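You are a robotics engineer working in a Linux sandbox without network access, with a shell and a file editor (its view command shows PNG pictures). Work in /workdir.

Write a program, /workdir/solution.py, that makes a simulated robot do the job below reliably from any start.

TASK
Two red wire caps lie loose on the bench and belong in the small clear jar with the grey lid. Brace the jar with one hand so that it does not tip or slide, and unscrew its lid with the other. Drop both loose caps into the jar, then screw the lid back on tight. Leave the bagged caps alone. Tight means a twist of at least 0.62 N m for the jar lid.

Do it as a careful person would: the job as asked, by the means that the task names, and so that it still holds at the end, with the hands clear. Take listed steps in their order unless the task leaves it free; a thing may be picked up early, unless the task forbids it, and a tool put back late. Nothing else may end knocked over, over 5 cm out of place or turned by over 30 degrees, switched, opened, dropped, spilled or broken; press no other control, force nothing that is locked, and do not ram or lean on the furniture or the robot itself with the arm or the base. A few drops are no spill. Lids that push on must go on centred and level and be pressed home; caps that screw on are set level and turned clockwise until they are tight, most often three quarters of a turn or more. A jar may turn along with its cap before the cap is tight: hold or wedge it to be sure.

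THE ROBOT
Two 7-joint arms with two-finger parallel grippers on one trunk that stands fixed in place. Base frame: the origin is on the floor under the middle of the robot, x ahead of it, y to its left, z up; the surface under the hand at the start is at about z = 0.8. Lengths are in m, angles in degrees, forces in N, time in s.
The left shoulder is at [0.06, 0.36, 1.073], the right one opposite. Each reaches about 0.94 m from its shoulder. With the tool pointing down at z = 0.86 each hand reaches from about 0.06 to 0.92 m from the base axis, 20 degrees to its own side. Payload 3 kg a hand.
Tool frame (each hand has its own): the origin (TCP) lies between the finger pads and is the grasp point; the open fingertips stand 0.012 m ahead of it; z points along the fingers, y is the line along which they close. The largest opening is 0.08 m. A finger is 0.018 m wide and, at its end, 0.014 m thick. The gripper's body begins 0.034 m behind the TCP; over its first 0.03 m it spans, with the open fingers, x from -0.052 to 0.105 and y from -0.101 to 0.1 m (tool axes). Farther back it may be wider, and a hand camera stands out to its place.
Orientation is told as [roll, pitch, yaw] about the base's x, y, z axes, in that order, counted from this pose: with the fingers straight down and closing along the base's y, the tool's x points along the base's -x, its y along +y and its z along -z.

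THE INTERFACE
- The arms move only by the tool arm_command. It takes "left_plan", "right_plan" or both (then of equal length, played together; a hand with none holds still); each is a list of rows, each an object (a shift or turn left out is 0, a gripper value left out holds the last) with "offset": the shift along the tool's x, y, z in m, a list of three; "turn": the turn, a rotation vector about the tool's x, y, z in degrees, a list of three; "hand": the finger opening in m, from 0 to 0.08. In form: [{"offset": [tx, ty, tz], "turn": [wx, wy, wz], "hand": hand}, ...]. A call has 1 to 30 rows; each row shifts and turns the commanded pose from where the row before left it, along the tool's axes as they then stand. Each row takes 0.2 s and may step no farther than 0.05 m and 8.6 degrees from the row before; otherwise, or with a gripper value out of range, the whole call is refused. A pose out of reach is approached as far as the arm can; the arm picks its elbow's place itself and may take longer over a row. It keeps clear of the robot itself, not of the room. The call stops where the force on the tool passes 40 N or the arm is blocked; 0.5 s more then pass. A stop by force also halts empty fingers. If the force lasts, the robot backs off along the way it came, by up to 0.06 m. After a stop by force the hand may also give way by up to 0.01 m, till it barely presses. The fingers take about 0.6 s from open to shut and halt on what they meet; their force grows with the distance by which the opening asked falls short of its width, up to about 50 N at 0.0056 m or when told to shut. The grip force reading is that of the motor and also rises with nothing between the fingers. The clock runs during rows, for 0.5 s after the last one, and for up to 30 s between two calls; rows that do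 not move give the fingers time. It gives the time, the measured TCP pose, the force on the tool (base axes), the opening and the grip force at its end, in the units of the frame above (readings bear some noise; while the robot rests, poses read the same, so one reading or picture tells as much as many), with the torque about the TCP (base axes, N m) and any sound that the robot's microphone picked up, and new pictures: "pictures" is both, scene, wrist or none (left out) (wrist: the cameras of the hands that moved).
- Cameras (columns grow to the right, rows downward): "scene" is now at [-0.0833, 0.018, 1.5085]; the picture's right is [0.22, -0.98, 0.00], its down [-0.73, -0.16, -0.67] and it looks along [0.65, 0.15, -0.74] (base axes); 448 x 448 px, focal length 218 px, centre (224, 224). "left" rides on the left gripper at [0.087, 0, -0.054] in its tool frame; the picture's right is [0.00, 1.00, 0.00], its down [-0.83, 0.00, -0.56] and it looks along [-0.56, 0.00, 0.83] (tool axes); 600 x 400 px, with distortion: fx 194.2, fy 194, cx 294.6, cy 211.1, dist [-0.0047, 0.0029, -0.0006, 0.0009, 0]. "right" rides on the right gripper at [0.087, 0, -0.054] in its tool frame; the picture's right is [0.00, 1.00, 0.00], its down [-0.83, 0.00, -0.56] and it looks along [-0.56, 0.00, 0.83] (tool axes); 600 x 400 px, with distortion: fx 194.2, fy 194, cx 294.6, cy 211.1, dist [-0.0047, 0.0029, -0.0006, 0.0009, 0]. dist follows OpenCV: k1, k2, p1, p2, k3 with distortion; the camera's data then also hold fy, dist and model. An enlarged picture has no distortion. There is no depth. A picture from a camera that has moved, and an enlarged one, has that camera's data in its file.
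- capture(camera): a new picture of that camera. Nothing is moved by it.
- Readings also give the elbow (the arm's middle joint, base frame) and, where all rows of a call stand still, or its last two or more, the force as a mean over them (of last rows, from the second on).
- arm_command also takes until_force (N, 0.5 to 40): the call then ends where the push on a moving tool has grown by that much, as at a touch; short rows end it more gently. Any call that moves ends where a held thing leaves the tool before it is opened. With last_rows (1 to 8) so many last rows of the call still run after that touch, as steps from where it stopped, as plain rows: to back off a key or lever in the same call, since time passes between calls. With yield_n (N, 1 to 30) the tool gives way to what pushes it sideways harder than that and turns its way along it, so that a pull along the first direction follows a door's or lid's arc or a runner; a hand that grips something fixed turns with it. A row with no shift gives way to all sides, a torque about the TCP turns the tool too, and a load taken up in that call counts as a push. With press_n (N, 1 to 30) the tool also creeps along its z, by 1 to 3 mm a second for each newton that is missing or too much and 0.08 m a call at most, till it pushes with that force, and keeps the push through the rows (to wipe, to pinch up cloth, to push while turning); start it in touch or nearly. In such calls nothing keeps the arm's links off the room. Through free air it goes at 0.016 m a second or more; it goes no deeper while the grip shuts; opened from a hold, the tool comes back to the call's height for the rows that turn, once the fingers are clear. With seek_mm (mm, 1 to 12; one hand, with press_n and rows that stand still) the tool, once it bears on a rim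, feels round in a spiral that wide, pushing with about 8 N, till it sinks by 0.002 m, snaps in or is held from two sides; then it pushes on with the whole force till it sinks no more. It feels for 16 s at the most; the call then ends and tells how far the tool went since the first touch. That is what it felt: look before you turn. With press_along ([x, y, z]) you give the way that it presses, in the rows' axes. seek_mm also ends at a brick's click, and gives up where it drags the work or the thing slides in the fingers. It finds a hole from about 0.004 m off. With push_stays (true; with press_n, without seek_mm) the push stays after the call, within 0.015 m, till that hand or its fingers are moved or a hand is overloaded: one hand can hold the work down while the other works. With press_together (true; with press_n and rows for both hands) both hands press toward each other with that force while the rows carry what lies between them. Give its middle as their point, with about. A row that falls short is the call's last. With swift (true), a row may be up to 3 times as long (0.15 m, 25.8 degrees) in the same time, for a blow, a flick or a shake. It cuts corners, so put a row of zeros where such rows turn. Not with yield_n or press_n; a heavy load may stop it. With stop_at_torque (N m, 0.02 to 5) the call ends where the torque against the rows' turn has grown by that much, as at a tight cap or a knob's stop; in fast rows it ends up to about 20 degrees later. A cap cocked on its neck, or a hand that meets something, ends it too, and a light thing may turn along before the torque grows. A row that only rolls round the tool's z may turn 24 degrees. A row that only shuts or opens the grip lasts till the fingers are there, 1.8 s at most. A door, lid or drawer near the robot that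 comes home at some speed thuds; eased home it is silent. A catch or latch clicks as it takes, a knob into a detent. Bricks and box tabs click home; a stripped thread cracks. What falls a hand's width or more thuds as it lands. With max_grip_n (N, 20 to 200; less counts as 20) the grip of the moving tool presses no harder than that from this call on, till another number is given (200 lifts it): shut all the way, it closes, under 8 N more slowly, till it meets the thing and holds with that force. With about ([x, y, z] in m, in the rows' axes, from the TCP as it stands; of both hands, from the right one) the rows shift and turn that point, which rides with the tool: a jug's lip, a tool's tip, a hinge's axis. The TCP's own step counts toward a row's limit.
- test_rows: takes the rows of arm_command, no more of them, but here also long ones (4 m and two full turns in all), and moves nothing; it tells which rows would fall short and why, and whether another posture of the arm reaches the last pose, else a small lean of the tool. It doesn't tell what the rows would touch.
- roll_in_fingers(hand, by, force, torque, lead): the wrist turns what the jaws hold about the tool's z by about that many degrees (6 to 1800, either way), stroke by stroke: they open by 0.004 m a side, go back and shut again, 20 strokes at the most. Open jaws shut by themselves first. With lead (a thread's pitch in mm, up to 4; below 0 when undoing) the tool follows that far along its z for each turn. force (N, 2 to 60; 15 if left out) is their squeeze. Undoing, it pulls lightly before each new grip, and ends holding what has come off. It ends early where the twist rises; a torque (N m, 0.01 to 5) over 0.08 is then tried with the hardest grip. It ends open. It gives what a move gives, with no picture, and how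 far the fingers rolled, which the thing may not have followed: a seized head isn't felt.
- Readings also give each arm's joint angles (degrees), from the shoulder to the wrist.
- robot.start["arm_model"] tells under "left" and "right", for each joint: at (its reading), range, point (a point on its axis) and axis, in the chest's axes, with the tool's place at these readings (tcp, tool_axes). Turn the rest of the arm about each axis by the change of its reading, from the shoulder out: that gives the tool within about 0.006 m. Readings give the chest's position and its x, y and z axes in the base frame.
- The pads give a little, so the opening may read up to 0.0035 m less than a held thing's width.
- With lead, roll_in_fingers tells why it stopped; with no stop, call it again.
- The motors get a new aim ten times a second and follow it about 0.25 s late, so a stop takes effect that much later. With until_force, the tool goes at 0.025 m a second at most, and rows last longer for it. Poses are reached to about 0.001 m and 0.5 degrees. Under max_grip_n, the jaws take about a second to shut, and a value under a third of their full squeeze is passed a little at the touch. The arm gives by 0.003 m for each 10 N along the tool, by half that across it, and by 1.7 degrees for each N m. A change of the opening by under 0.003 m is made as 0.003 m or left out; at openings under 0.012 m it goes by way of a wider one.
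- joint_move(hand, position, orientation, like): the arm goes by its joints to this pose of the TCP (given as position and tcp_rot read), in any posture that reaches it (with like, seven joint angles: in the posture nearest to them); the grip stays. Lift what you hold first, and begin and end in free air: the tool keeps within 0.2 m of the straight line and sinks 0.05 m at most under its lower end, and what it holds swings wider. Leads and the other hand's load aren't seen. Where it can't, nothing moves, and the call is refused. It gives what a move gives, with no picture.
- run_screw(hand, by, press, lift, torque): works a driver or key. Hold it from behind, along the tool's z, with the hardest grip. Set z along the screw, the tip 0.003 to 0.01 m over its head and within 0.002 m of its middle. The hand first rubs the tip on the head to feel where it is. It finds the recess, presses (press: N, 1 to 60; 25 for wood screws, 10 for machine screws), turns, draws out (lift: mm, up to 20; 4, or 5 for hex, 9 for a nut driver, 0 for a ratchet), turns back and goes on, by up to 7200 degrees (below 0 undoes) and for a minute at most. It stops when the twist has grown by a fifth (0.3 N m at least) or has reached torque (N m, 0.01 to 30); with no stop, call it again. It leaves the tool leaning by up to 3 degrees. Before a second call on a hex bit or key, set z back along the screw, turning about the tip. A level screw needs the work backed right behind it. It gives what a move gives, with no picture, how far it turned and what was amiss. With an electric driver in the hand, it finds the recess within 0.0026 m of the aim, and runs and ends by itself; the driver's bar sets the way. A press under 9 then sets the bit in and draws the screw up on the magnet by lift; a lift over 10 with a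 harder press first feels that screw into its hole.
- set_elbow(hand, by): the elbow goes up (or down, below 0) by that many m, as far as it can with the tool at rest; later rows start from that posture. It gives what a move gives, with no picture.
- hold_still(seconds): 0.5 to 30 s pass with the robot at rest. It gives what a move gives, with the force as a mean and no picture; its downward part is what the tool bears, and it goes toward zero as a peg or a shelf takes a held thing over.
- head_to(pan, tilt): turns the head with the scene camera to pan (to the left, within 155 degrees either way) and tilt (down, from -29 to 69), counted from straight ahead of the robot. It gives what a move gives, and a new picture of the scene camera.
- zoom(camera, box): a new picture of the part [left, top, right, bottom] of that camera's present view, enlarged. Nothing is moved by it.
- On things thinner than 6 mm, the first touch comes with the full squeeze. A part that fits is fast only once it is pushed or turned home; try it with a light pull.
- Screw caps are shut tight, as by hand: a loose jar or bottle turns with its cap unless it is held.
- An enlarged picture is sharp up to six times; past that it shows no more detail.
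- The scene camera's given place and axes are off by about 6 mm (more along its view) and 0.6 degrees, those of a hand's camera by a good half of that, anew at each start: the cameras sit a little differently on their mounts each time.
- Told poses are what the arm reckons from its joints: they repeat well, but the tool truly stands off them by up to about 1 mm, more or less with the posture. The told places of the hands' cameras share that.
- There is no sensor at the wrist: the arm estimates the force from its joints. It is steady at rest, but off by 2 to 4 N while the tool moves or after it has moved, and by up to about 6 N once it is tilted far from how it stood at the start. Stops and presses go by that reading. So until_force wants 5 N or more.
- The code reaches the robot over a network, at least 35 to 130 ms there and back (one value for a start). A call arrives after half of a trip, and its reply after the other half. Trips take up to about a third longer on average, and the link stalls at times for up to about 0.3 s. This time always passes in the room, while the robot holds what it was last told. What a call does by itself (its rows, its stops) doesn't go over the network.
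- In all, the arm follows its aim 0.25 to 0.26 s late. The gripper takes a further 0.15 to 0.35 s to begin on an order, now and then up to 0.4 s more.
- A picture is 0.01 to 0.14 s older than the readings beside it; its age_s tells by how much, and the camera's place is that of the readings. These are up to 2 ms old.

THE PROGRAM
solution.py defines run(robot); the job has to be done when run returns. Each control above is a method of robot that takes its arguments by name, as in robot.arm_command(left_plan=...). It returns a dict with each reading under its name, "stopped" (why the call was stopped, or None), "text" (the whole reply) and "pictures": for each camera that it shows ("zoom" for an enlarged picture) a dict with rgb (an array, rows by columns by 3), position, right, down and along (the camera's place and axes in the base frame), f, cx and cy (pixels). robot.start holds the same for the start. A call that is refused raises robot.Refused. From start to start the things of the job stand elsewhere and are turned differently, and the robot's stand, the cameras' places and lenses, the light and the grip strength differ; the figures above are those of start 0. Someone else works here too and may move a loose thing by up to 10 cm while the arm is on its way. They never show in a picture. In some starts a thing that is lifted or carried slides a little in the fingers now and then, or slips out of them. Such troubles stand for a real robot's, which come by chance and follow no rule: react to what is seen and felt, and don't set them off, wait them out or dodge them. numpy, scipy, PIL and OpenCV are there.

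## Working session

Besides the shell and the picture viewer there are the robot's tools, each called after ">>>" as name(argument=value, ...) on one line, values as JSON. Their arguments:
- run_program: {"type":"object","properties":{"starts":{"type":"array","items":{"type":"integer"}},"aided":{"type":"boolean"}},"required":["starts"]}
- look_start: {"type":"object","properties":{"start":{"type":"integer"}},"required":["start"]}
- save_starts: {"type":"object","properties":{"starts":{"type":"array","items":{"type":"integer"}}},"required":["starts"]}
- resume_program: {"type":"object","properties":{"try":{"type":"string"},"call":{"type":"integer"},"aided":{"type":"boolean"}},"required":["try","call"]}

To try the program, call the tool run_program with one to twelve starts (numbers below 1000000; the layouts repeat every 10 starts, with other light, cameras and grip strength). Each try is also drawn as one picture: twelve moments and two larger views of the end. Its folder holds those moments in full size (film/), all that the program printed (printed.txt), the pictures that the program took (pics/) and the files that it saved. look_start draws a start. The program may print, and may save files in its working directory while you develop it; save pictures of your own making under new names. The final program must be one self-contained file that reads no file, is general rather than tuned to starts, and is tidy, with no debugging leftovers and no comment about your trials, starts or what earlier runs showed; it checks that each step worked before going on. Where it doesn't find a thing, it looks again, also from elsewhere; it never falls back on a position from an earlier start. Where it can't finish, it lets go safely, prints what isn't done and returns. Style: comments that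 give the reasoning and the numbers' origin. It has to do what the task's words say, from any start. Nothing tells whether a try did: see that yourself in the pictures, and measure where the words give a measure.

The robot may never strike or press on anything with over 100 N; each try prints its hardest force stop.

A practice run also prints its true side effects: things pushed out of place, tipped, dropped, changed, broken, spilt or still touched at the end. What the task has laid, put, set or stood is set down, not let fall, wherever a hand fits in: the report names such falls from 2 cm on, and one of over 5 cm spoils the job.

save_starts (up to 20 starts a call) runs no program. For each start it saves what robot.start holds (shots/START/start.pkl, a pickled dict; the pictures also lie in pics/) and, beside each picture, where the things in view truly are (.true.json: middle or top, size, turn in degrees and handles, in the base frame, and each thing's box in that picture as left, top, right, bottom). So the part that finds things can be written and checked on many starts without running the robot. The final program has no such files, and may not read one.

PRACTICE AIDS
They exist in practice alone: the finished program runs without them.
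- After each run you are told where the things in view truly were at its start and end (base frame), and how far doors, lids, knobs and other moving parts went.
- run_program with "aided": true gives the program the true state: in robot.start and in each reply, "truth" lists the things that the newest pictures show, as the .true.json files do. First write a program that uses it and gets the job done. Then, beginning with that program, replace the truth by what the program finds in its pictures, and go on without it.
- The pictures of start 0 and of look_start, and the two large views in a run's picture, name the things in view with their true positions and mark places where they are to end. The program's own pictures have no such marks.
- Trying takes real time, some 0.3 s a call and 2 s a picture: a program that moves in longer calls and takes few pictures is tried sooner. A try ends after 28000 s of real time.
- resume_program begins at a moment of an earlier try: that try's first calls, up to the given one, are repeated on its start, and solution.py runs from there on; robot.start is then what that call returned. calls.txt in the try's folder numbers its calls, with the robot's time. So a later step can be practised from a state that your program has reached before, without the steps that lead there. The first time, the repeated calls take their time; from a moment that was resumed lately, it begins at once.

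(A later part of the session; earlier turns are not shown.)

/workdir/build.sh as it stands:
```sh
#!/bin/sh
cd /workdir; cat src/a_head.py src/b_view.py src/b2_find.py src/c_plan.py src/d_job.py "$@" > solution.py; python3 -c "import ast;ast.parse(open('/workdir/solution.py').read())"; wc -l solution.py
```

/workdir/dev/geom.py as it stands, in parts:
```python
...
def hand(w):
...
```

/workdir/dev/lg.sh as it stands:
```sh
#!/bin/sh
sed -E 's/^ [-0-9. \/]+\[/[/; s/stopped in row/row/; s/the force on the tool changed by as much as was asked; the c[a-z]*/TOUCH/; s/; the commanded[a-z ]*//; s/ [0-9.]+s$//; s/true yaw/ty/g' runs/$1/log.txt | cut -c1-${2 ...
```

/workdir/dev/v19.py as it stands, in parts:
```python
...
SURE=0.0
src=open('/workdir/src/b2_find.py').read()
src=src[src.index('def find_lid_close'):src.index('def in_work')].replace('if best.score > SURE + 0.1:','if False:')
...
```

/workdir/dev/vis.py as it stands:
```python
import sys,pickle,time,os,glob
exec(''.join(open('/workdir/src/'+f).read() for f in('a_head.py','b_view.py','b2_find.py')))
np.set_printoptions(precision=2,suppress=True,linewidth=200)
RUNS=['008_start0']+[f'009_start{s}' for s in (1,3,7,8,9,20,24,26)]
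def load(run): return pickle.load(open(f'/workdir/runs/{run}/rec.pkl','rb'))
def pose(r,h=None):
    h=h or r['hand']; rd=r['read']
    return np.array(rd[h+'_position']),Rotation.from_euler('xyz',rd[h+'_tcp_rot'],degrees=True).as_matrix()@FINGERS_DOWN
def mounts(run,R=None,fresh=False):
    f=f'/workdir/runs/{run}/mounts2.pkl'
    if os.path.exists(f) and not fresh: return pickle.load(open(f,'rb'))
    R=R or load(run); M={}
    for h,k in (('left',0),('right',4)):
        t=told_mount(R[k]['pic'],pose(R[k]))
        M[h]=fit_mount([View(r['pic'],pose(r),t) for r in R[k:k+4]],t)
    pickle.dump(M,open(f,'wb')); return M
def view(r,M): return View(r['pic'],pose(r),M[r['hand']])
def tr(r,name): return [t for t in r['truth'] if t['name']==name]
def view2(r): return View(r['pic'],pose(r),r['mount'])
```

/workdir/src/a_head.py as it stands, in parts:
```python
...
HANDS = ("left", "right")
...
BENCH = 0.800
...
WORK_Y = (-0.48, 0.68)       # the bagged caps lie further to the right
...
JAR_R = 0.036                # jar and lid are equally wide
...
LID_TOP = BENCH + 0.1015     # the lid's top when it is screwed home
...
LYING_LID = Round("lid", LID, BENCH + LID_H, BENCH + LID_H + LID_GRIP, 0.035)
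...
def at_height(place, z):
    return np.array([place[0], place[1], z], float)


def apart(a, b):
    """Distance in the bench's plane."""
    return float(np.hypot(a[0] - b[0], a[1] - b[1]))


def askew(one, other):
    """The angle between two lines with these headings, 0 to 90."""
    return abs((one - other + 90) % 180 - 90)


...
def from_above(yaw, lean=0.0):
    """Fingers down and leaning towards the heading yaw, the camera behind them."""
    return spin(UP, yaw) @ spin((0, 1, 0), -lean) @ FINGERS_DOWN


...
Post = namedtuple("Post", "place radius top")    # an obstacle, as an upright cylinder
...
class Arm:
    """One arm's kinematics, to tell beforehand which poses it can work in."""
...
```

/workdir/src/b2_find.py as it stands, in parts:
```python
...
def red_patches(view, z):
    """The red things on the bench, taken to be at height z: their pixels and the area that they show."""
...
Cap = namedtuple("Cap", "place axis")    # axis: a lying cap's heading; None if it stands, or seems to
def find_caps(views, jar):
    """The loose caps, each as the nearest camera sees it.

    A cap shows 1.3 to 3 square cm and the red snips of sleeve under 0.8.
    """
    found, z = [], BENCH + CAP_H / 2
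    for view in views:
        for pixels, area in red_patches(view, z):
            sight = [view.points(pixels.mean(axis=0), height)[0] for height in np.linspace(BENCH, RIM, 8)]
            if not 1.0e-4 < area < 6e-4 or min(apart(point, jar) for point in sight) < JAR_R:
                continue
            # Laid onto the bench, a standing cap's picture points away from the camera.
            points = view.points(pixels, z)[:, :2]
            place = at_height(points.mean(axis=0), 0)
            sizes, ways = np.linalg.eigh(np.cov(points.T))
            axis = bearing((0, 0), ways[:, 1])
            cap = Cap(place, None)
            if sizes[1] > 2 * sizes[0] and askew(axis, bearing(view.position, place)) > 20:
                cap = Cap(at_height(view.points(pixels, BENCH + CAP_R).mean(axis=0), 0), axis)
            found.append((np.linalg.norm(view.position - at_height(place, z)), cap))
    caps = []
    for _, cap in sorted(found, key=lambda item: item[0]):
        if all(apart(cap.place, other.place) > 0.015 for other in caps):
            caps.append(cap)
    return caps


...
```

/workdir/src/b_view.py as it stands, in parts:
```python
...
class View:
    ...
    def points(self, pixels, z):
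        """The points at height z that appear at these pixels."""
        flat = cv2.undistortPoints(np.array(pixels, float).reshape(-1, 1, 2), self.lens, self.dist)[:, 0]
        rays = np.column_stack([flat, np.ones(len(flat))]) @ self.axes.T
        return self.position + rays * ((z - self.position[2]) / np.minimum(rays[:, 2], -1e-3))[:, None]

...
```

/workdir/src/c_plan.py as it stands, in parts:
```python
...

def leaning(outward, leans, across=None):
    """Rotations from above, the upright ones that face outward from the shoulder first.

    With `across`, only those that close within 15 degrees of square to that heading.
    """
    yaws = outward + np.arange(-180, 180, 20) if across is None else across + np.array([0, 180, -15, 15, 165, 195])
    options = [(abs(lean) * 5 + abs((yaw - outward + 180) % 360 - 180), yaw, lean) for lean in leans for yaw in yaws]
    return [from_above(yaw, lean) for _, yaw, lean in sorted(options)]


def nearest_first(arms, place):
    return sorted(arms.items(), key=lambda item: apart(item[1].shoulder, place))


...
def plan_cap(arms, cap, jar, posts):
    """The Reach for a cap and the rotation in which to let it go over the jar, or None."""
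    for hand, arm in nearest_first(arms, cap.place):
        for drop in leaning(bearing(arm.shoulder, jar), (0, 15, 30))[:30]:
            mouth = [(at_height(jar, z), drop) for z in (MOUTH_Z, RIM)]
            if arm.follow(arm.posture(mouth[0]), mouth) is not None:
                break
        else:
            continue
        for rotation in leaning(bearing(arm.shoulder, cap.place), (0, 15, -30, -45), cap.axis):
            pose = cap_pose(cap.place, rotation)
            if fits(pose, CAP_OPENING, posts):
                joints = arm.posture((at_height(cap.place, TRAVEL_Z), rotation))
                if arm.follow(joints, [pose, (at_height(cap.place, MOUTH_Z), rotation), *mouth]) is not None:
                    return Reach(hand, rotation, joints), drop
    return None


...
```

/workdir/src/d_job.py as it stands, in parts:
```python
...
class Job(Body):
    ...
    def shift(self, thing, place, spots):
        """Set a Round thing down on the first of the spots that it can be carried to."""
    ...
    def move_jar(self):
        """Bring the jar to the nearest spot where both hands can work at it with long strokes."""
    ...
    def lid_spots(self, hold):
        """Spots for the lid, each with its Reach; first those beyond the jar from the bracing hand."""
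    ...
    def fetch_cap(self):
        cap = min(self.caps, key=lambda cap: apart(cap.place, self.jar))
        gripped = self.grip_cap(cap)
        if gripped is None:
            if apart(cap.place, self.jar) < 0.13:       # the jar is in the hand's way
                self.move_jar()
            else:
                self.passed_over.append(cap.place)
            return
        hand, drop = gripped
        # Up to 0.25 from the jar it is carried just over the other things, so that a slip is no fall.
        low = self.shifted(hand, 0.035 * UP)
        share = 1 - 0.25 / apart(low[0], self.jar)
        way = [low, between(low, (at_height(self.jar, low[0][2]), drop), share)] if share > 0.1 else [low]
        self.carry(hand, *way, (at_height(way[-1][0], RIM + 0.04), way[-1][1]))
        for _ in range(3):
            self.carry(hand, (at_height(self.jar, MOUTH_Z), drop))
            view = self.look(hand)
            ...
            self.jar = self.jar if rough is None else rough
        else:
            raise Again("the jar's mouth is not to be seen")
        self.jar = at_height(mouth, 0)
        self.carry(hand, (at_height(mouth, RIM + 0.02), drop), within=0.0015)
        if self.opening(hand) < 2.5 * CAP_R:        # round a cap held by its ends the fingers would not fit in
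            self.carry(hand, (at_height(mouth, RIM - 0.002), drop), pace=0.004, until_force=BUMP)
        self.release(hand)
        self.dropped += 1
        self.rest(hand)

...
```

>>> run_program(starts=[102,115,121,123,124,126], aided=true)

```text
start 102: the program ran to its end; ended at 353 s after 249 calls; force stops 0; side effects: none; picture: runs/014_start102/film.png
truly, at the start (base frame, m): plastic jar middle [0.857, -0.044, 0.849], turned -34.0 degrees; wire cap middle [0.641, 0.358, 0.811], turned 179.0 degrees; wire cap middle [0.719, -0.038, 0.811], turned 44.0 degrees; cord hank middle [1.004, 0.165, 1.267], turned 90.0 degrees; cord hank middle [1.01, 0.273, 1.276], turned 90.0 degrees
truly, at the end (base frame, m): plastic jar middle [0.857, -0.044, 0.849], turned -37.0 degrees
Both caps are in the jar, and its lid is tight.
t 352.2 cpu 13

start 115: the program ran to its end; ended at 297 s after 228 calls; force stops 0; side effects: none; picture: runs/014_start115/film.png
truly, at the start (base frame, m): plastic jar middle [0.557, -0.05, 0.849], turned 88.0 degrees; wire cap middle [0.638, 0.232, 0.811], turned -162.0 degrees; wire cap middle [0.826, 0.193, 0.811], turned -27.0 degrees; jar lid middle [0.557, -0.05, 0.894], turned 88.0 degrees; cord hank middle [0.96, 0.223, 1.276], turned 90.0 degrees; cord hank middle [0.955, -0.209, 1.28], turned 90.0 degrees; cord hank middle [0.954, 0.115, 1.267], turned 90.0 degrees; cord hank middle [0.954, -0.101, 1.27], turned 90.0 degrees; cord hank middle [0.963, 0.346, 1.264], turned 90.0 degrees; cord hank middle [0.967, -0.334, 1.274], turned 90.0 degrees
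truly, at the end (base frame, m): plastic jar middle [0.557, -0.051, 0.849], turned 88.0 degrees; wire cap middle [0.568, -0.033, 0.83], turned 166.0 degrees; wire cap middle [0.571, -0.049, 0.832], turned -56.0 degrees; jar lid middle [0.557, -0.051, 0.895], turned 166.0 degrees
Looking again, since the cap is not where it was.
Both caps are in the jar, and its lid is tight.
t 297.4 cpu 13

start 121: the program ran to its end; ended at 385 s after 274 calls; force stops 0; side effects: none; picture: runs/014_start121/film.png
truly, at the start (base frame, m): plastic jar middle [0.763, -0.117, 0.849], turned -156.0 degrees; wire cap middle [0.679, 0.259, 0.811], turned 62.0 degrees; wire cap middle [0.75, 0.31, 0.811], turned 164.0 degrees; jar lid middle [0.763, -0.117, 0.894], turned -156.0 degrees
truly, at the end (base frame, m): plastic jar middle [0.763, -0.117, 0.849], turned -155.0 degrees; wire cap middle [0.773, -0.122, 0.833], turned -129.0 degrees; wire cap middle [0.752, -0.14, 0.833], turned -107.0 degrees; jar lid middle [0.763, -0.117, 0.895], turned -79.0 degrees
Looking again, since the left hand did not get where it should (stopped in row 5 (left hand): the held thing left the tool; the commanded pose is now the measured one).
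Looking again, since the left hand did not get where it should (stopped in row 6 (left hand): the held thing left the tool; the commanded pose is now the measured one).
Both caps are in the jar, and its lid is tight.
t 385.2 cpu 16

start 123: the program ran to its end; ended at 304 s after 219 calls; force stops 0; side effects: none; picture: runs/014_start123/film.png
truly, at the start (base frame, m): plastic jar middle [0.53, -0.042, 0.849], turned -158.0 degrees; wire cap middle [0.613, 0.215, 0.811], turned -125.0 degrees; wire cap middle [0.659, 0.3, 0.811], turned 80.0 degrees; jar lid middle [0.53, -0.042, 0.894], turned -158.0 degrees
truly, at the end (base frame, m): plastic jar middle [0.529, -0.041, 0.849], turned -162.0 degrees; wire cap middle [0.51, -0.041, 0.831], turned -25.0 degrees; wire cap middle [0.523, -0.026, 0.836], turned 20.0 degrees; jar lid middle [0.529, -0.041, 0.895], turned -82.0 degrees
Both caps are in the jar, and its lid is tight.
t 304.1 cpu 15

start 124: the program ran to its end; ended at 303 s after 218 calls; force stops 0; side effects: none; picture: runs/014_start124/film.png
truly, at the start (base frame, m): plastic jar middle [0.465, 0.017, 0.849], turned 93.0 degrees; wire cap middle [0.627, 0.116, 0.811], turned 7.0 degrees; wire cap middle [0.719, 0.089, 0.811], turned 101.0 degrees; cord hank middle [0.968, -0.283, 1.274], turned 90.0 degrees; cord hank middle [0.955, -0.158, 1.28], turned 90.0 degrees; jar lid middle [0.465, 0.017, 0.894], turned 93.0 degrees; cord hank middle [0.965, -0.451, 1.269], turned 90.0 degrees; cord hank middle [0.954, -0.051, 1.27], turned 90.0 degrees
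truly, at the end (base frame, m): plastic jar middle [0.464, 0.014, 0.849], turned 98.0 degrees; wire cap middle [0.449, 0.027, 0.83], turned 119.0 degrees; wire cap middle [0.466, 0.03, 0.831], turned 2.0 degrees; jar lid middle [0.464, 0.014, 0.895], turned 167.0 degrees
Both caps are in the jar, and its lid is tight.
t 302.2 cpu 12

start 126: the program ran to its end; ended at 290 s after 217 calls; force stops 0; side effects: none; picture: runs/014_start126/film.png
truly, at the start (base frame, m): plastic jar middle [0.56, -0.21, 0.849], turned -13.0 degrees; wire cap middle [0.779, 0.171, 0.811], turned 76.0 degrees; wire cap middle [0.793, -0.019, 0.811], turned -47.0 degrees; jar lid middle [0.56, -0.21, 0.894], turned -13.0 degrees
truly, at the end (base frame, m): plastic jar middle [0.56, -0.211, 0.849], turned -13.0 degrees; wire cap middle [0.562, -0.2, 0.835], turned 14.0 degrees; wire cap middle [0.579, -0.207, 0.833], turned -74.0 degrees; jar lid middle [0.56, -0.211, 0.895], turned 66.0 degrees
Both caps are in the jar, and its lid is tight.
t 289.8 cpu 11
```

```bash
cd /workdir; for s in 102 115 121 123 124 126; do echo "== $s"; dev/lg.sh 014_start$s 230 | awk '/== close_jar/{f=1} f' | grep -E 'find_lid_close|set_lid_on|!!' | cut -c1-175; done
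```

```text
== 102
[ 248.3] #43 find_lid_close [0.7593 0.0821] h 23.7 sl 0.0 sc 0.70 n 2 err [-0.7  1.1 -0.6] ty -52.0 tilt 0 jar [0.761, 0.081] -34.0
[ 249.6] #44 find_lid_close [0.7602 0.0818] h 18.6 sl 0.0 sc 0.76 n 2 err [-0.8  1.8  0.3] ty -52.0 tilt 0 jar [0.761, 0.081] -34.0
[ 253.1]    glide set_lid_on left  [0.7601 0.0814 0.9074] 0.0706 F [0.0, 4.1, 3.4] tw -0.34 
[ 253.1] #45 find_lid_close [0.7601 0.0821] h 2.8 sl 0.0 sc 0.75 n 2 err [ 0.1  1.1 -0.5] ty -52.0 tilt 0 jar [0.76, 0.081] -34.0
[ 255.1]    release set_lid_on left  [0.7602 0.0816 0.9074] 0.0801 F [1.2, 2.3, -1.8] tw -0.32 
[ 255.1] #46 find_lid_close [0.7602 0.0825] h 2.7 sl 0.0 sc 0.77 n 2 err [-0.8  1.5 -0.5] ty -52.0 tilt 0 jar [0.761, 0.081] -34.0
[ 267.9] #47 find_lid_close [0.7605 0.0821] h 2.0 sl 0.0 sc 0.79 n 2 err [-0.5  1.1 -0.2] ty -120.0 tilt 0 jar [0.761, 0.081] -34.0
[ 281.5] #48 find_lid_close [0.7602 0.0822] h 1.2 sl 0.0 sc 0.79 n 2 err [-0.8  1.2 -0. ] ty 173.0 tilt 0 jar [0.761, 0.081] -34.0
[ 296.6] #49 find_lid_close [0.7603 0.082 ] h 0.5 sl 0.0 sc 0.82 n 2 err [-0.7  1.   0.2] ty 105.0 tilt 0 jar [0.761, 0.081] -34.0
[ 313.0] #50 find_lid_close [0.7603 0.0812] h 0.0 sl 0.0 sc 0.72 n 2 err [-0.7  1.2 -0.2] ty 41.0 tilt 0 jar [0.761, 0.08] -36.0
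== 115
[ 223.6] #43 find_lid_close [ 0.5585 -0.0503] h 25.0 sl 0.0 sc 0.64 n 2 err [ 0.5  0.7 -0.3] ty 69.0 tilt 0 jar [0.557, -0.05] 88.0
[ 226.3] #44 find_lid_close [ 0.5569 -0.0498] h 18.4 sl 0.0 sc 0.56 n 2 err [-0.1  0.2  0.1] ty 69.0 tilt 0 jar [0.557, -0.05] 88.0
[ 229.7]    glide set_lid_on left row 8 (left hand): TOUCH [ 0.557  -0.0497  0.9062] 0.0704 F [0.7, 0.1, 1.3] tw -0.10 
[ 229.7] #45 find_lid_close [ 0.5577 -0.0508] h 2.8 sl 0.0 sc 0.55 n 2 err [ 0.7 -0.8 -0.4] ty 69.0 tilt 0 jar [0.557, -0.05] 88.0
[ 231.0]    release set_lid_on left  [ 0.5571 -0.0498  0.9062] 0.0799 F [1.3, -0.2, 0.8] tw -0.08 
[ 231.0] #46 find_lid_close [ 0.5577 -0.0508] h 2.9 sl 0.0 sc 0.60 n 2 err [ 0.7 -0.8 -0.4] ty 69.0 tilt 0 jar [0.557, -0.05] 88.0
[ 242.0] #47 find_lid_close [ 0.5578 -0.0502] h 2.1 sl 0.0 sc 0.63 n 2 err [ 0.8 -0.2 -0.1] ty 2.0 tilt 0 jar [0.557, -0.05] 88.0
[ 255.7] #48 find_lid_close [ 0.558  -0.0502] h 1.4 sl 0.0 sc 0.66 n 2 err [ 1.  -0.2  0.1] ty -66.0 tilt 0 jar [0.557, -0.05] 88.0
[ 268.1] #49 find_lid_close [ 0.5578 -0.05  ] h 0.4 sl 0.0 sc 0.66 n 2 err [ 0.8 -0.   0.2] ty -134.0 tilt 0 jar [0.557, -0.05] 88.0
[ 283.0] #50 find_lid_close [ 0.5575 -0.05  ] h -0.0 sl 0.0 sc 0.67 n 2 err [ 0.5  0.  -0.3] ty 167.0 tilt 0 jar [0.557, -0.05] 88.0
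== 121
[ 307.1] #51 find_lid_close [ 0.7646 -0.1146] h 23.9 sl 0.0 sc 0.66 n 2 err [0.6 0.4 0.7] ty -178.0 tilt 0 jar [0.763, -0.117] -156.0
[ 309.2] #52 find_lid_close [ 0.7632 -0.116 ] h 17.8 sl 0.0 sc 0.71 n 2 err [ 0.2  0.  -0.5] ty -178.0 tilt 0 jar [0.763, -0.117] -156.0
[ 314.1]    glide set_lid_on right  [ 0.7639 -0.1177  0.9062] 0.0701 F [-1.1, -1.2, 7.3] tw -0.10 
[ 314.1] #53 find_lid_close [ 0.7639 -0.1164] h 2.4 sl 0.0 sc 0.78 n 2 err [0.9 0.6 0.2] ty -178.0 tilt 0 jar [0.763, -0.117] -156.0
[ 315.8]    release set_lid_on right  [ 0.7637 -0.1179  0.9062] 0.08 F [0.2, -1.1, 1.9] tw -0.10 
[ 315.8] #54 find_lid_close [ 0.7635 -0.1169] h 2.3 sl 0.0 sc 0.80 n 2 err [ 0.5  0.1 -0.9] ty -177.0 tilt 0 jar [0.763, -0.117] -156.0
[ 328.5] #55 find_lid_close [ 0.7634 -0.1167] h 1.7 sl 0.0 sc 0.63 n 2 err [ 0.4  0.3 -0.6] ty 115.0 tilt 0 jar [0.763, -0.117] -155.0
[ 341.5] #56 find_lid_close [ 0.7637 -0.1165] h 0.8 sl 0.0 sc 0.63 n 2 err [ 0.7  0.5 -0.4] ty 47.0 tilt 0 jar [0.763, -0.117] -155.0
[ 355.2] #57 find_lid_close [ 0.7636 -0.1165] h 0.3 sl 0.0 sc 0.58 n 2 err [0.6 0.5 0.1] ty -20.0 tilt 0 jar [0.763, -0.117] -155.0
[ 370.1] #58 find_lid_close [ 0.7635 -0.116 ] h -0.1 sl 0.0 sc 0.53 n 2 err [ 0.5  1.  -0.4] ty -79.0 tilt 0 jar [0.763, -0.117] -155.0
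== 123
[ 224.1] #39 find_lid_close [ 0.5301 -0.0439] h 24.9 sl 0.0 sc 0.59 n 2 err [ 0.1  0.1 -0.4] ty -179.0 tilt 0 jar [0.529, -0.042] -159.0
[ 226.2] #40 find_lid_close [ 0.5311 -0.0419] h 18.8 sl 0.0 sc 0.64 n 2 err [ 1.1  0.1 -0.5] ty -179.0 tilt 0 jar [0.529, -0.042] -159.0
[ 229.8]    glide set_lid_on left row 8 (left hand): TOUCH [ 0.5281 -0.0414  0.9071] 0.0702 F [0.1, -0.9, 0.4] tw 0.48 
[ 229.8] #41 find_lid_close [ 0.5293 -0.0425] h 2.8 sl 0.0 sc 0.63 n 2 err [ 0.3 -0.5 -0.4] ty -179.0 tilt 0 jar [0.529, -0.042] -160.0
[ 231.2]    release set_lid_on left  [ 0.5281 -0.0414  0.907 ] 0.08 F [0.0, -1.2, -0.3] tw 0.47 
[ 231.2] #42 find_lid_close [ 0.5293 -0.0426] h 3.0 sl 0.0 sc 0.68 n 2 err [ 0.3 -0.6 -0.3] ty -179.0 tilt 0 jar [0.529, -0.042] -160.0
[ 243.2] #43 find_lid_close [ 0.529  -0.0429] h 2.2 sl 0.0 sc 0.49 n 2 err [ 0.  -0.9 -0. ] ty 113.0 tilt 0 jar [0.529, -0.042] -160.0
[ 256.6] #44 find_lid_close [ 0.5291 -0.0426] h 1.6 sl 0.0 sc 0.53 n 11 err [ 0.1 -0.6  0.4] ty 45.0 tilt 0 jar [0.529, -0.042] -160.0
[ 273.7] #45 find_lid_close [ 0.5289 -0.0421] h 0.5 sl 0.0 sc 0.61 n 2 err [-0.1 -0.1  0.2] ty -22.0 tilt 0 jar [0.529, -0.042] -160.0
[ 288.9] #46 find_lid_close [ 0.5291 -0.0416] h 0.3 sl 0.0 sc 0.58 n 2 err [ 0.1 -0.6  0. ] ty -82.0 tilt 0 jar [0.529, -0.041] -162.0
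== 124
[ 220.6] #39 find_lid_close [0.4643 0.0134] h 22.7 sl 0.0 sc 0.73 n 2 err [-0.7 -0.6 -0.6] ty 72.0 tilt 0 jar [0.464, 0.014] 98.0
[ 222.7] #40 find_lid_close [0.4647 0.0153] h 18.1 sl 0.0 sc 0.68 n 2 err [-0.3  0.3 -0.1] ty 72.0 tilt 0 jar [0.464, 0.014] 98.0
[ 226.1]    glide set_lid_on right  [0.4646 0.014  0.9073] 0.071 F [-2.1, 1.6, 3.6] tw 0.18 
[ 226.1] #41 find_lid_close [0.4646 0.0133] h 1.9 sl 0.0 sc 0.63 n 2 err [ 0.6 -0.7 -1.3] ty 72.0 tilt 0 jar [0.465, 0.014] 98.0
[ 228.1]    release set_lid_on right  [0.4644 0.014  0.9073] 0.08 F [-1.2, 2.3, -0.9] tw 0.18 
[ 228.1] #42 find_lid_close [0.4643 0.0136] h 2.4 sl 0.0 sc 0.65 n 2 err [ 0.3 -0.4 -0.9] ty 72.0 tilt 0 jar [0.464, 0.014] 98.0
[ 241.2] #43 find_lid_close [0.4646 0.0133] h 1.6 sl 0.0 sc 0.69 n 2 err [ 0.6 -0.7 -0.7] ty 3.0 tilt 0 jar [0.464, 0.014] 98.0
[ 257.3] #44 find_lid_close [0.4645 0.0131] h 0.8 sl 0.0 sc 0.77 n 2 err [ 0.5 -0.9 -0.5] ty -64.0 tilt 0 jar [0.464, 0.014] 98.0
[ 272.0] #45 find_lid_close [0.4645 0.0134] h 0.0 sl 0.0 sc 0.71 n 2 err [ 0.5 -0.6 -0.2] ty -132.0 tilt 0 jar [0.464, 0.014] 98.0
[ 287.4] #46 find_lid_close [0.4646 0.0134] h -0.6 sl 0.0 sc 0.77 n 2 err [ 0.6 -0.6 -0.8] ty 167.0 tilt 0 jar [0.464, 0.014] 98.0
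== 126
[ 219.0] #39 find_lid_close [ 0.5598 -0.2097] h 25.5 sl 0.0 sc 0.64 n 2 err [-0.2  1.3  0.3] ty -33.0 tilt 1 jar [0.56, -0.211] -13.0
[ 220.9] #40 find_lid_close [ 0.5598 -0.2096] h 18.6 sl 0.0 sc 0.71 n 2 err [-0.2  0.4  0.3] ty -33.0 tilt 0 jar [0.56, -0.211] -13.0
[ 224.3]    glide set_lid_on left row 8 (left hand): TOUCH [ 0.5595 -0.2105  0.9066] 0.0702 F [1.0, 0.9, 3.6] tw 0.02 
[ 224.3] #41 find_lid_close [ 0.5593 -0.21  ] h 2.7 sl 0.0 sc 0.67 n 2 err [-0.7  1.  -0.5] ty -33.0 tilt 0 jar [0.56, -0.211] -13.0
[ 225.6]    release set_lid_on left  [ 0.5594 -0.2105  0.9066] 0.0801 F [1.1, 0.9, 2.9] tw 0.03 
[ 225.6] #42 find_lid_close [ 0.5594 -0.21  ] h 2.7 sl 0.0 sc 0.74 n 2 err [-0.6  1.  -0.6] ty -33.0 tilt 0 jar [0.56, -0.211] -13.0
[ 235.9] #43 find_lid_close [ 0.5597 -0.2104] h 2.0 sl 0.0 sc 0.68 n 2 err [-0.3  0.6 -0.2] ty -101.0 tilt 0 jar [0.56, -0.211] -13.0
[ 248.3] #44 find_lid_close [ 0.5595 -0.2104] h 1.2 sl 0.0 sc 0.56 n 2 err [-0.5  0.6 -0. ] ty -169.0 tilt 0 jar [0.56, -0.211] -13.0
[ 261.9] #45 find_lid_close [ 0.5597 -0.2103] h 0.5 sl 0.0 sc 0.64 n 2 err [-0.3  0.7  0.2] ty 123.0 tilt 0 jar [0.56, -0.211] -13.0
[ 275.8] #46 find_lid_close [ 0.5595 -0.2102] h -0.3 sl 0.0 sc 0.57 n 2 err [-0.5  0.8 -0.5] ty 66.0 tilt 0 jar [0.56, -0.211] -13.0
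```

View /workdir/runs/014_start121/film.png

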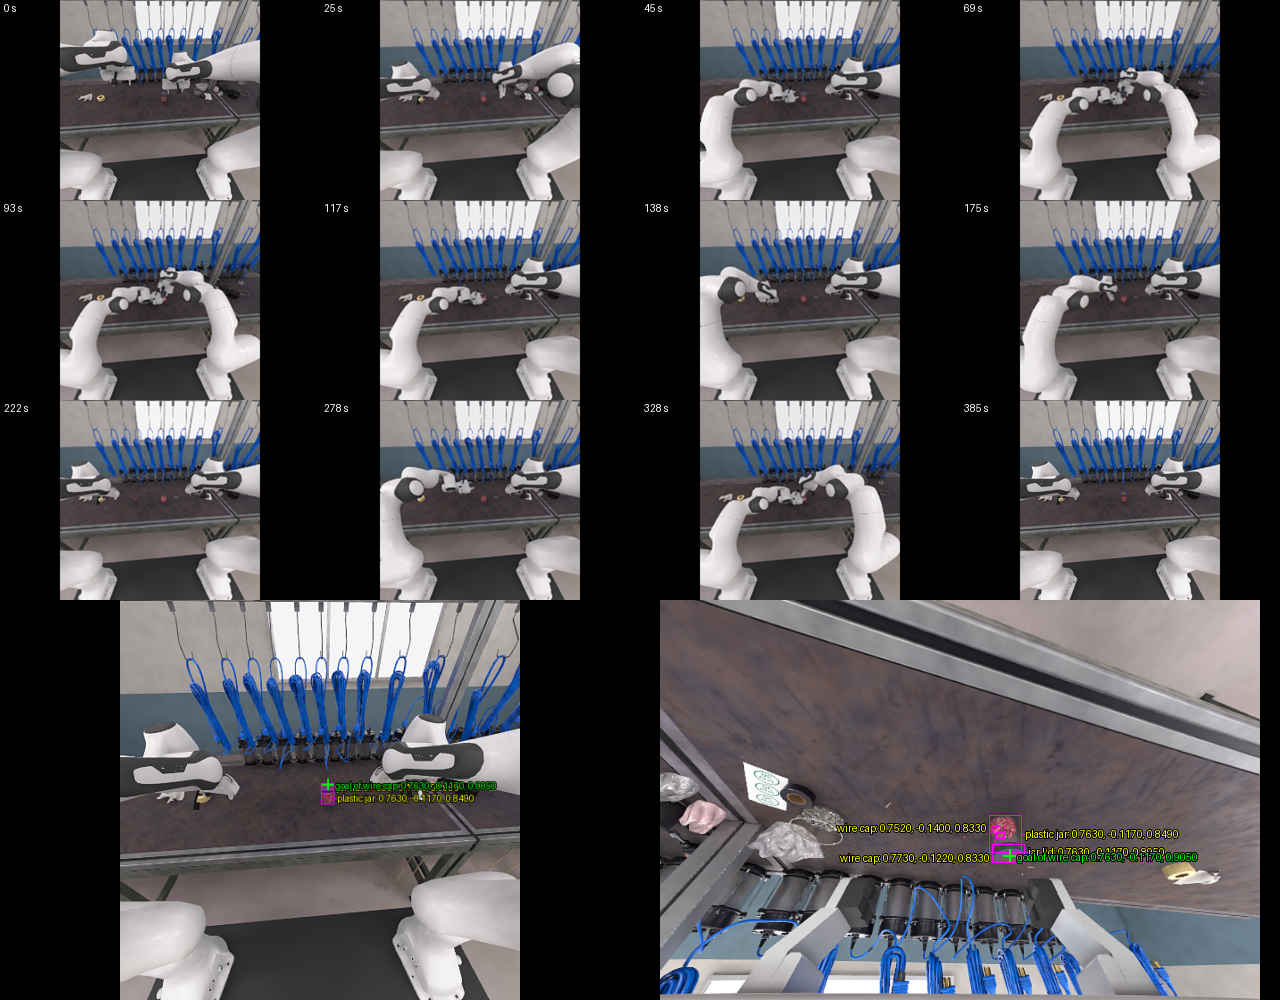

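```bash
cd /workdir && for s in 102 115 121 123 124 126; do echo "== $s"; awk '/== close_jar/{f=1} f' runs/014_start$s/log.txt | grep -E '^ [-0-9]' | tail -1 | cut -d'[' -f1; done; dev/lg.sh 014_start121 200 | awk '/== fetch_cap/{f=1} /== close_jar/{f=0} f' | cut -c1-190
```

```text
== 102
 0.00/-0.33 -0.08/-0.36 0.10/-0.39 0.05/-0.45 0.15/-0.33 0.42/-0.09 0.77/0.19 0.91/0.23 1.13/0.37 1.30/0.35 1.21/0.49
== 115
 0.11/-0.62 0.12/-0.57 0.14/-0.58 0.12/-0.60 0.22/-0.49 0.49/-0.10 0.61/0.05 0.72/0.18 0.81/0.18 1.09/0.29 1.18/0.52
== 121
 0.04/-0.18 0.02/-0.10 0.06/-0.08 0.10/-0.13 0.13/-0.09 0.44/0.26 0.50/0.34 0.61/0.46 0.81/0.58 0.91/0.67 0.97/0.81
== 123
 0.24/0.56 0.25/0.62 0.23/0.64 0.18/0.72 0.23/0.83 0.53/1.25 0.71/1.34 0.75/1.51 0.86/1.63 1.09/1.70 1.23/1.91
== 124
 0.43/0.46 0.47/0.39 0.30/0.43 0.17/0.41 0.34/0.41 0.66/0.66 0.99/1.05 1.08/1.11 1.16/1.31 1.21/1.39
== 126
 -0.04/0.05 0.05/-0.01 -0.18/0.01 -0.20/-0.02 0.02/0.04 0.31/0.49 0.50/0.64 0.70/0.78 0.65/0.80 0.99/0.97
[ 124.1] == fetch_cap
[ 124.1] #21 plan_cap left z [ 0.  0. -1.] yaw -9
[ 130.6] #22 find_caps [([0.679, 0.26], None, 'err [-0.4  1. ] ty 62.0 tilt 0'), ([0.75, 0.311], None, 'err [-0.2  0.8] ty 164.0 tilt 0')]
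[ 131.8] #23 find_caps [([0.679, 0.26], None, 'err [-0.1  1. ] ty 62.0 tilt 0')]
[ 137.2]    grip grip_cap left  [0.6781 0.2604 0.814 ] 0.0088 F [0.8, 0.9, 0.2]  
[ 141.8]    glide move left row 5 (left hand): the held thing left the tool[0.7081 0.1266 0.9345] 0.0 F [0.1, 0.5, 0.6]  
[ 141.8] !! fetch_cap Again('the left hand did not get where it should (row 5 (left hand): the held thing left the tool)')
[ 141.8] == recover
[ 149.2] == survey
[ 149.2] #25 find_jar [ 0.763  -0.1167] err [0.  0.3] ty -156.0 tilt 0
[ 149.2] #25 find_lid [ 0.7941 -0.274 ] sc [0.58 0.95] err [-0.9  0. ] ty 118.0 tilt 0
[ 149.2] #25 find_caps [([0.749, 0.312], None, 'err [-1.2  1.9] ty 164.0 tilt 0'), ([0.743, 0.05], 112, 'err [-1.4  1.8] ty 177.0 tilt 95')]
[ 149.2] == fetch_cap
[ 149.2] #25 plan_cap left z [ 0.  0. -1.] yaw -53
[ 158.4] #26 find_caps [([0.744, 0.048], 93, 'err [-0.3  0.4] ty 177.0 tilt 95')]
[ 159.8] #27 find_caps [([0.744, 0.048], 96, 'err [-0.3  0.3] ty 177.0 tilt 95')]
[ 166.2] #27 plan_cap left z [ 0.  0. -1.] yaw -69
[ 173.8] #28 find_caps [([0.744, 0.048], 92, 'err [0.1 0.2] ty 177.0 tilt 95')]
[ 175.1] #29 find_caps [([0.742, 0.053], None, 'err [-2.   4.5] ty 177.0 tilt 95')]
[ 180.4]    grip grip_cap left  [0.7423 0.053  0.8133] 0.008 F [-0.7, 1.3, 0.8]  
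[ 185.4] #30 find_round g jar (array([ 0.7641, -0.1163]), np.float64(0.4)) sc 0.82 err [1.1 0.7] ty -156.0 tilt 0
[ 195.7] == survey
[ 195.7] #32 find_jar [ 0.7638 -0.1166] err [0.8 0.4] ty -156.0 tilt 0
[ 195.7] #32 find_lid [ 0.794 -0.274] sc [0.78 0.96] err [-1. -0.] ty 118.0 tilt 0
[ 195.7] #32 find_caps [([0.75, 0.312], None, 'err [-0.3  1.8] ty 164.0 tilt 0')]
[ 195.7] == fetch_cap
[ 195.7] #32 plan_cap left z [ 0.  0. -1.] yaw -4
[ 204.4] #33 find_caps [([0.749, 0.311], None, 'err [-0.5  1.2] ty 164.0 tilt 0')]
[ 205.7] #34 find_caps [([0.75, 0.311], None, 'err [-0.   0.9] ty 164.0 tilt 0')]
[ 211.0]    grip grip_cap left  [0.75   0.3111 0.8143] 0.009 F [0.4, 1.7, 1.1]  
[ 213.7]    glide move left row 6 (left hand): the held thing left the tool[0.7533 0.2012 0.849 ] 0.0 F [0.3, 1.2, 1.2]  
[ 213.7] !! fetch_cap Again('the left hand did not get where it should (row 6 (left hand): the held thing left the tool)')
[ 213.7] == recover
[ 221.7] == survey
[ 221.7] #36 find_jar [ 0.7643 -0.1162] err [1.3 0.8] ty -156.0 tilt 0
[ 221.7] #36 find_lid [ 0.7941 -0.2739] sc [0.79 0.95] err [-0.9  0.1] ty 118.0 tilt 0
[ 221.7] #36 find_caps [([0.797, 0.231], None, 'err [-7.2  4.5] ty 64.0 tilt 95'), ([0.798, 0.215], None, 'err [ -6.1 -11.1] ty 64.0 tilt 95')]
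[ 221.7] == fetch_cap
[ 221.7] #36 plan_cap left z [ 0.01  0.26 -0.97] yaw 89
[ 231.3] #37 find_caps [([0.805, 0.226], 168, 'err [0.9 0.4] ty 64.0 tilt 95')]
[ 232.7] #38 find_caps [([0.805, 0.225], 166, 'err [ 1.1 -1.1] ty 64.0 tilt 95')]
[ 239.3] #38 plan_cap left z [ 0.  0. -1.] yaw -29
[ 247.0] #39 find_caps [([0.802, 0.229], None, 'err [-2.2  2.8] ty 64.0 tilt 95')]
[ 248.4] #40 find_caps [([0.8, 0.229], None, 'err [-3.6  3.4] ty 64.0 tilt 95')]
[ 254.5]    grip grip_cap left  [0.8008 0.2294 0.8145] 0.0083 F [0.9, 0.3, 1.6]  
[ 261.9] #41 find_round g jar (array([ 0.7641, -0.1163]), np.float64(0.1)) sc 0.85 err [1.1 0.7] ty -156.0 tilt 0
[ 273.6] == survey
[ 273.6] #43 find_jar [ 0.7639 -0.1161] err [0.9 0.9] ty -156.0 tilt 0
[ 273.6] #43 find_lid [ 0.794  -0.2739] sc [0.79 0.95] err [-1.   0.1] ty 118.0 tilt 0
[ 273.6] #43 find_caps []
```

```bash
cd /workdir && ls shots | tr '\n' ' '; ls shots/0 shots/0/pics; python3 - <<'EOF'
import json,glob,collections
for s in range(10):
    T={}
    for f in glob.glob(f'/workdir/shots/{s}/**/*.true.json',recursive=True):
        d=json.load(open(f)); d=d if isinstance(d,list) else d.get('things',d)
        for t in d:
            c=t.get('centre') or t.get('top') or t.get('middle')
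            T[(t['name'],tuple(round(x,2) for x in c[:2]))]=1
    print(s,[k for k in sorted(T) if k[0]!='cord hank'])
EOF
```

```text
0 1 10 11 12 13 14 15 16 17 18 19 2 3 4 5 6 7 8 9 shots/0:
pics
start.pkl

shots/0/pics:
000_left.json
000_left.png
000_left.true.json
000_right.json
000_right.png
000_right.true.json
000_scene.json
000_scene.png
000_scene.true.json
0 [('jar lid', (0.66, -0.16)), ('plastic jar', (0.66, -0.16)), ('wire cap', (0.54, 0.48)), ('wire cap', (0.75, 0.23))]
1 [('jar lid', (0.76, -0.12)), ('plastic jar', (0.76, -0.12)), ('wire cap', (0.68, 0.26)), ('wire cap', (0.75, 0.31))]
2 [('jar lid', (0.86, -0.04)), ('plastic jar', (0.86, -0.04)), ('wire cap', (0.64, 0.36)), ('wire cap', (0.72, -0.04))]
3 [('jar lid', (0.53, -0.04)), ('plastic jar', (0.53, -0.04)), ('wire cap', (0.61, 0.21)), ('wire cap', (0.66, 0.3))]
4 [('jar lid', (0.47, 0.02)), ('nut tub', (0.82, -0.54)), ('plastic jar', (0.47, 0.02)), ('sleeve snip', (0.72, -0.37)), ('tape roll', (0.73, -0.57)), ('wire cap', (0.63, 0.12)), ('wire cap', (0.72, 0.09))]
5 [('jar lid', (0.56, -0.05)), ('plastic jar', (0.56, -0.05)), ('wire cap', (0.64, 0.23)), ('wire cap', (0.83, 0.19))]
6 [('jar lid', (0.56, -0.21)), ('plastic jar', (0.56, -0.21)), ('wire cap', (0.78, 0.17)), ('wire cap', (0.79, -0.02))]
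7 [('jar lid', (0.76, 0.1)), ('plastic jar', (0.76, 0.1)), ('wire cap', (0.58, 0.17)), ('wire cap', (0.65, 0.32))]
8 [('jar lid', (0.7, 0.01)), ('plastic jar', (0.7, 0.01)), ('wire cap', (0.49, 0.13)), ('wire cap', (0.65, 0.38))]
9 [('jar lid', (0.55, -0.06)), ('plastic jar', (0.55, -0.06)), ('wire cap', (0.56, 0.06)), ('wire cap', (0.78, 0.16))]
```

```bash
cd /workdir && cat > dev/v24.py <<'EOF'
exec(open('/workdir/dev/vis.py').read())
WORK_X=(0.2,1.3); WORK_Y=(-1.2,1.2)
for run in sorted(os.path.basename(p) for p in glob.glob('/workdir/runs/012_*'))[:10]:
    R=load(run); S=[r for r in R if r['tag'].startswith('survey')][:2]
    known=[t['centre'] for r in R[:12] for t in r['truth']]
    out=[]
    for r in S:
        v=view2(r)
        for px,a in red_patches(v,BENCH+.012):
            p=v.points(px.mean(0),BENCH+.012)[0]
            if min(apart(p,k) for k in known)>.04 and a>0.5e-4: out.append((r['hand'][0],round(float(p[0]),2),round(float(p[1]),2),round(float(a*1e4),1)))
    print(run,out)
EOF
python3 dev/v24.py
```

```text
012_start101 [('l', 1.21, -1.07, 29.2)]
012_start102 [('l', 1.22, -1.02, 25.3)]
012_start103 [('l', 1.22, -1.02, 25.9)]
012_start104 [('l', 1.15, -1.0, 26.4)]
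012_start105 [('l', 1.16, -1.06, 27.8)]
012_start106 [('l', 1.22, -1.02, 29.6)]
012_start107 [('l', 1.28, -1.04, 26.8)]
012_start108 [('l', 1.22, -1.07, 30.2)]
012_start109 [('l', 1.23, -1.08, 25.1)]
012_start110 [('l', 1.22, -0.97, 28.4), ('r', 1.16, -0.91, 2.4)]
```

```bash
cd /workdir && python3 - <<'EOF'
p='src/b2_find.py'; s=open(p).read()
def rep(a,b):
    global s
    assert s.count(a)==1,(s.count(a),a)
    s=s.replace(a,b)
rep('''            found.append((np.linalg.norm(view.position - at_height(place, z)), cap))
    caps = []
    for _, cap in sorted(found, key=lambda item: item[0]):
        if all(apart(cap.place, other.place) > 0.015 for other in caps):
            caps.append(cap)
    return caps
''','''            found.append((np.linalg.norm(view.position - at_height(place, z)), view, cap))
    kept = []
    for _, view, cap in sorted(found, key=lambda item: item[0]):
        # From afar a lying cap is misplaced by up to 15 mm, so two views may differ by twice that.
        if all(apart(cap.place, other.place) > (0.012 if view is source else 0.03) for source, other in kept):
            kept.append((view, cap))
    return [cap for _, cap in kept]
''')
open(p,'w').write(s)
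p='src/d_job.py'; s=open(p).read()
rep('''            if apart(cap.place, self.jar) < 0.13:       # the jar is in the hand's way
                self.move_jar()
            else:
''','''            if apart(cap.place, self.jar) < 0.13:       # the jar is in the hand's way
                self.move_jar()
            elif JAR_R < apart(cap.place, self.lid) < 0.085:       # the lid is in a finger's way
                self.shift(LYING_LID, self.lid, (spot for spot, _ in self.lid_spots(self.hold)))
            else:
''')
rep('''        self.dropped += 1
''','''        self.dropped, self.passed_over = self.dropped + 1, []
''')
open(p,'w').write(s)
EOF
cat > dev/p2.py <<'EOF'
import pickle,time
exec(''.join(open('/workdir/src/'+f).read() for f in('a_head.py','b_view.py','b2_find.py','c_plan.py')))
st=pickle.load(open('/workdir/shots/0/start.pkl','rb')); arms={h:Arm(st,h) for h in HANDS}
jar=np.array([.66,-.16,0]); posts=[Post(jar,JAR_R,LID_TOP+.003)]
for axis in (None,0,45,90,135):
    print('axis',axis)
    for x in (0.34,0.42,0.8,0.86,0.9,0.94,0.98):
        row=''
        for y in np.arange(-.45,.66,.1):
            t=time.process_time(); r=plan_cap(arms,Cap(np.array([x,y,0]),axis),jar,posts)
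            row+=' .' if r is None else ' '+r[0].hand[0]
        print(f'{x:.2f}',row)
EOF
time python3 dev/p2.py
```

```text
axis None
0.34  r r r r r l l l l l l l
0.42  r r r r r l l l l l l l
0.80  r r r r r l l l l l l l
0.86  r r r r r l l l l l l l
0.90  . r r . r l l l l . l l
0.94  . r . . . . . . l . . .
0.98  . . . . . . . . . . . .
axis 0
0.34  r r r r r l l l l l l l
0.42  r r r r r l l l l l l l
0.80  r r r r r l l l l l l l
0.86  r r r r r l l l l l l l
0.90  r r r r r l l l l l l .
0.94  r r r . . . . l l l . .
0.98  . . . . . . . . . . . .
axis 45
0.34  r r r r r l l l l l l l
0.42  r r r r r l l l l l l l
0.80  r r r r r l l l l l l l
0.86  . . . . . . . . . . . .
0.90  . . . . . . . . . . . .
0.94  . . . . . . . . . . . .
0.98  . . . . . . . . . . . .
axis 90
0.34  r r r r r l l l l l l l
0.42  r r r r r l l l l l l l
0.80  r r r . r l l l l l l l
0.86  . . . . . . . . . . . .
0.90  . . . . . . . . . . . .
0.94  . . . . . . . . . . . .
0.98  . . . . . . . . . . . .
axis 135
0.34  r r r r r l l l l l l l
0.42  r r r r r l l l l l l l
0.80  r r r r r l l l l l l l
0.86  . . . . . . . . . . . .
0.90  . . . . . . . . . . . .
0.94  . . . . . . . . . . . .
0.98  . . . . . . . . . . . .
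real	0m33.760s
user	0m33.852s
sys	0m0.052s
```

```bash
cd /workdir && python3 - <<'EOF'
p='src/c_plan.py'; s=open(p).read()
i=s.index('def leaning('); j=s.index('def nearest_first')
s=s[:i]+'''def leaning(outward, leans, across=None):
    """Rotations from above, the upright ones that face outward from the shoulder first.

    With `across`, those that close within 15 degrees of square to that heading
    come before all others.
    """
    yaws = np.r_[np.arange(-180, 180, 15), [] if across is None else [across, across + 180]]
    options = [(0 if across is None else max(askew(yaw, across), 15),
                abs(lean) * 5 + abs((yaw - outward + 180) % 360 - 180), yaw, lean) for lean in leans for yaw in yaws]
    return [from_above(yaw, lean) for *_, yaw, lean in sorted(options)]


'''+s[j:]
s=s.replace("(0, 15, -30, -45), cap.axis)","(0, 15, -30, -45, -60), cap.axis)")
open(p,'w').write(s)
EOF
time python3 dev/p2.py; cat dev/p1.py | head -40; grep -h "not where" -B6 runs/014_start115/log.txt | cut -c1-200;  grep -h "not where" -A8 runs/014_start115/log.txt | cut -c1-250
```

```text
axis None
0.34  r r r r r l l l l l l l
0.42  r r r r r l l l l l l l
0.80  r r r r r l l l l l l l
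0.86  r r r r r l l l l l l l
0.90  r r r r r l l l l l l .
0.94  r r r . . . . l l l . .
0.98  . . . . . . . . . . . .
axis 0
0.34  r r r r r l l l l l l l
0.42  r r r r r l l l l l l l
0.80  r r r r r l l l l l l l
0.86  r r r r r l l l l l l l
0.90  r r r r r l l l l l l .
0.94  r r r . . . . l l l . .
0.98  . . . . . . . . . . . .
axis 45
0.34  r r r r r l l l l l l l
0.42  r r r r r l l l l l l l
0.80  r r r r r l l l l l l l
0.86  r r r r r l l l l l l l
0.90  r r r r r l l l l l l .
0.94  r r r . . . . l l l . .
0.98  . . . . . . . . . . . .
axis 90
0.34  r r r r r l l l l l l l
0.42  r r r r r l l l l l l l
0.80  r r r r r l l l l l l l
0.86  r r r r r l l l l l l l
0.90  r r r r r l l l l l l .
0.94  r r r . . . . l l l . .
0.98  . . . . . . . . . . . .
axis 135
0.34  r r r r r l l l l l l l
0.42  r r r r r l l l l l l l
0.80  r r r r r l l l l l l l
0.86  r r r r r l l l l l l l
0.90  r r r r r l l l l l l .
0.94  r r r . . . . l l l . .
0.98  . . . . . . . . . . . .
import pickle,json,time,glob
exec(''.join(open('/workdir/src/'+f).read() for f in('a_head.py','b_view.py','b2_find.py','c_plan.py','d_job.py')))
np.set_printoptions(precision=3,suppress=True,linewidth=200)
class R: pass
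def rs(r): return r and f"{r.hand} z {r.rotation[:,2].round(2)} yaw {bearing((0,0),-r.rotation[:,0]):.0f}"
for s in range(10):
    r=R(); r.start=pickle.load(open(f'/workdir/shots/{s}/start.pkl','rb')); j=Job(r)
    T={}
    for f in glob.glob(f'/workdir/shots/{s}/pics/*.true.json'):
        for t in json.load(open(f))['things']: T[t['name'],tuple(t['centre'])]=t
    j.jar=[at_height(k[1],0) for k in T if k[0]=='plastic jar'][0]; j.caps=[Cap(at_height(k[1],0),None) for k in T if k[0]=='wire cap']
    if s==0: print([(h,j.arms[h].posture(lookout(h,*L))) for h in HANDS for L in LOOKOUTS])
    t=time.process_time(); hold=j.choose_hold(); print(s,j.jar,hold,f'{time.process_time()-t:.1f}s')
    if hold is None:
        spots = sorted(grid((0.64, 0), 0, 0.24, 0.04).reshape(-1, 3), key=lambda spot: apart(spot, j.jar))
        for spot in j.free(spots,but=j.jar):
            h=plan_hold(j.arms,spot,j.posts(but=j.jar),fars=[30.]); re=h and plan_shift(j.arms,SHUT_JAR,j.jar,spot,j.posts(but=j.jar)); print('   ',spot,h,rs(re),f'{time.process_time()-t:.1f}s')
            if re: break
        print('   back',rs(plan_shift(j.arms,SHUT_JAR,spot,j.jar,[]))); j.jar=spot; hold=h
    sp=list(j.lid_spots(hold)); print('   lid',len(sp),sp[0][0],rs(sp[0][1])); j.lid=sp[0][0]
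    for c in j.caps:
        t=time.process_time(); p=plan_cap(j.arms,c,j.jar,j.posts(but=c.place)); print('   cap',c.place,p and rs(p[0]),p and p[1][:,2],f'{time.process_time()-t:.1f}s')
[ 119.1] #21 find_lid [0.5652 0.1089] sc [0.98 0.93] err [-0.8 -0.1] true yaw 35.0 tilt 0 1.3s
[ 119.1] #21 find_caps [([0.635, 0.233], None, 'err [-3.1  0.7] true yaw -162.0 tilt 0'), ([0.822, 0.195], None, 'err [-4.1  1.8] true yaw -27.0 tilt 0')] 0.0s
[ 119.1] == fetch_cap
[ 119.1] #21 plan_cap left z [ 0.  0. -1.] yaw -13 0.0s
[ 125.1] #22 find_caps [([0.637, 0.232], None, 'err [-0.9  0.5] true yaw -162.0 tilt 0'), ([0.822, 0.194], None, 'err [-4.2  1.2] true yaw -27.0 tilt 0')] 0.0s
[ 126.3] #23 find_caps [([0.556, 0.224], None, 'err [11.9  1.6] true yaw -149.0 tilt 0'), ([0.822, 0.194], None, 'err [-4.5  1.5] true yaw -27.0 tilt 0')] 0.0s
[ 126.3] !! fetch_cap Again('the cap is not where it was')
[ 126.3] !! fetch_cap Again('the cap is not where it was')
[ 126.3] == recover
[ 133.4] == survey
[ 133.4] #25 find_jar [ 0.5569 -0.0513] err [-0.1 -1.3] true yaw 88.0 tilt 0 0.0s
[ 133.4] #25 find_lid [0.5654 0.1096] sc [0.98 0.93] err [-0.6  0.6] true yaw 35.0 tilt 0 1.3s
[ 133.4] #25 find_caps [([0.543, 0.223], None, 'err [-0.6  0.8] true yaw -149.0 tilt 0'), ([0.821, 0.195], None, 'err [-4.7  1.9] true yaw -27.0 tilt 0')] 0.0s
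[ 133.4] == fetch_cap
[ 133.4] #25 plan_cap left z [ 0.  0. -1.] yaw -16 0.0s
[ 138.8] #26 find_caps [([0.543, 0.222], None, 'err [-0.6  0.3] true yaw -149.0 tilt 0'), ([0.82, 0.194], None, 'err [-5.6  1. ] true yaw -27.0 tilt 0')] 0.0s
real	0m58.603s
user	0m58.674s
sys	0m0.052s
```

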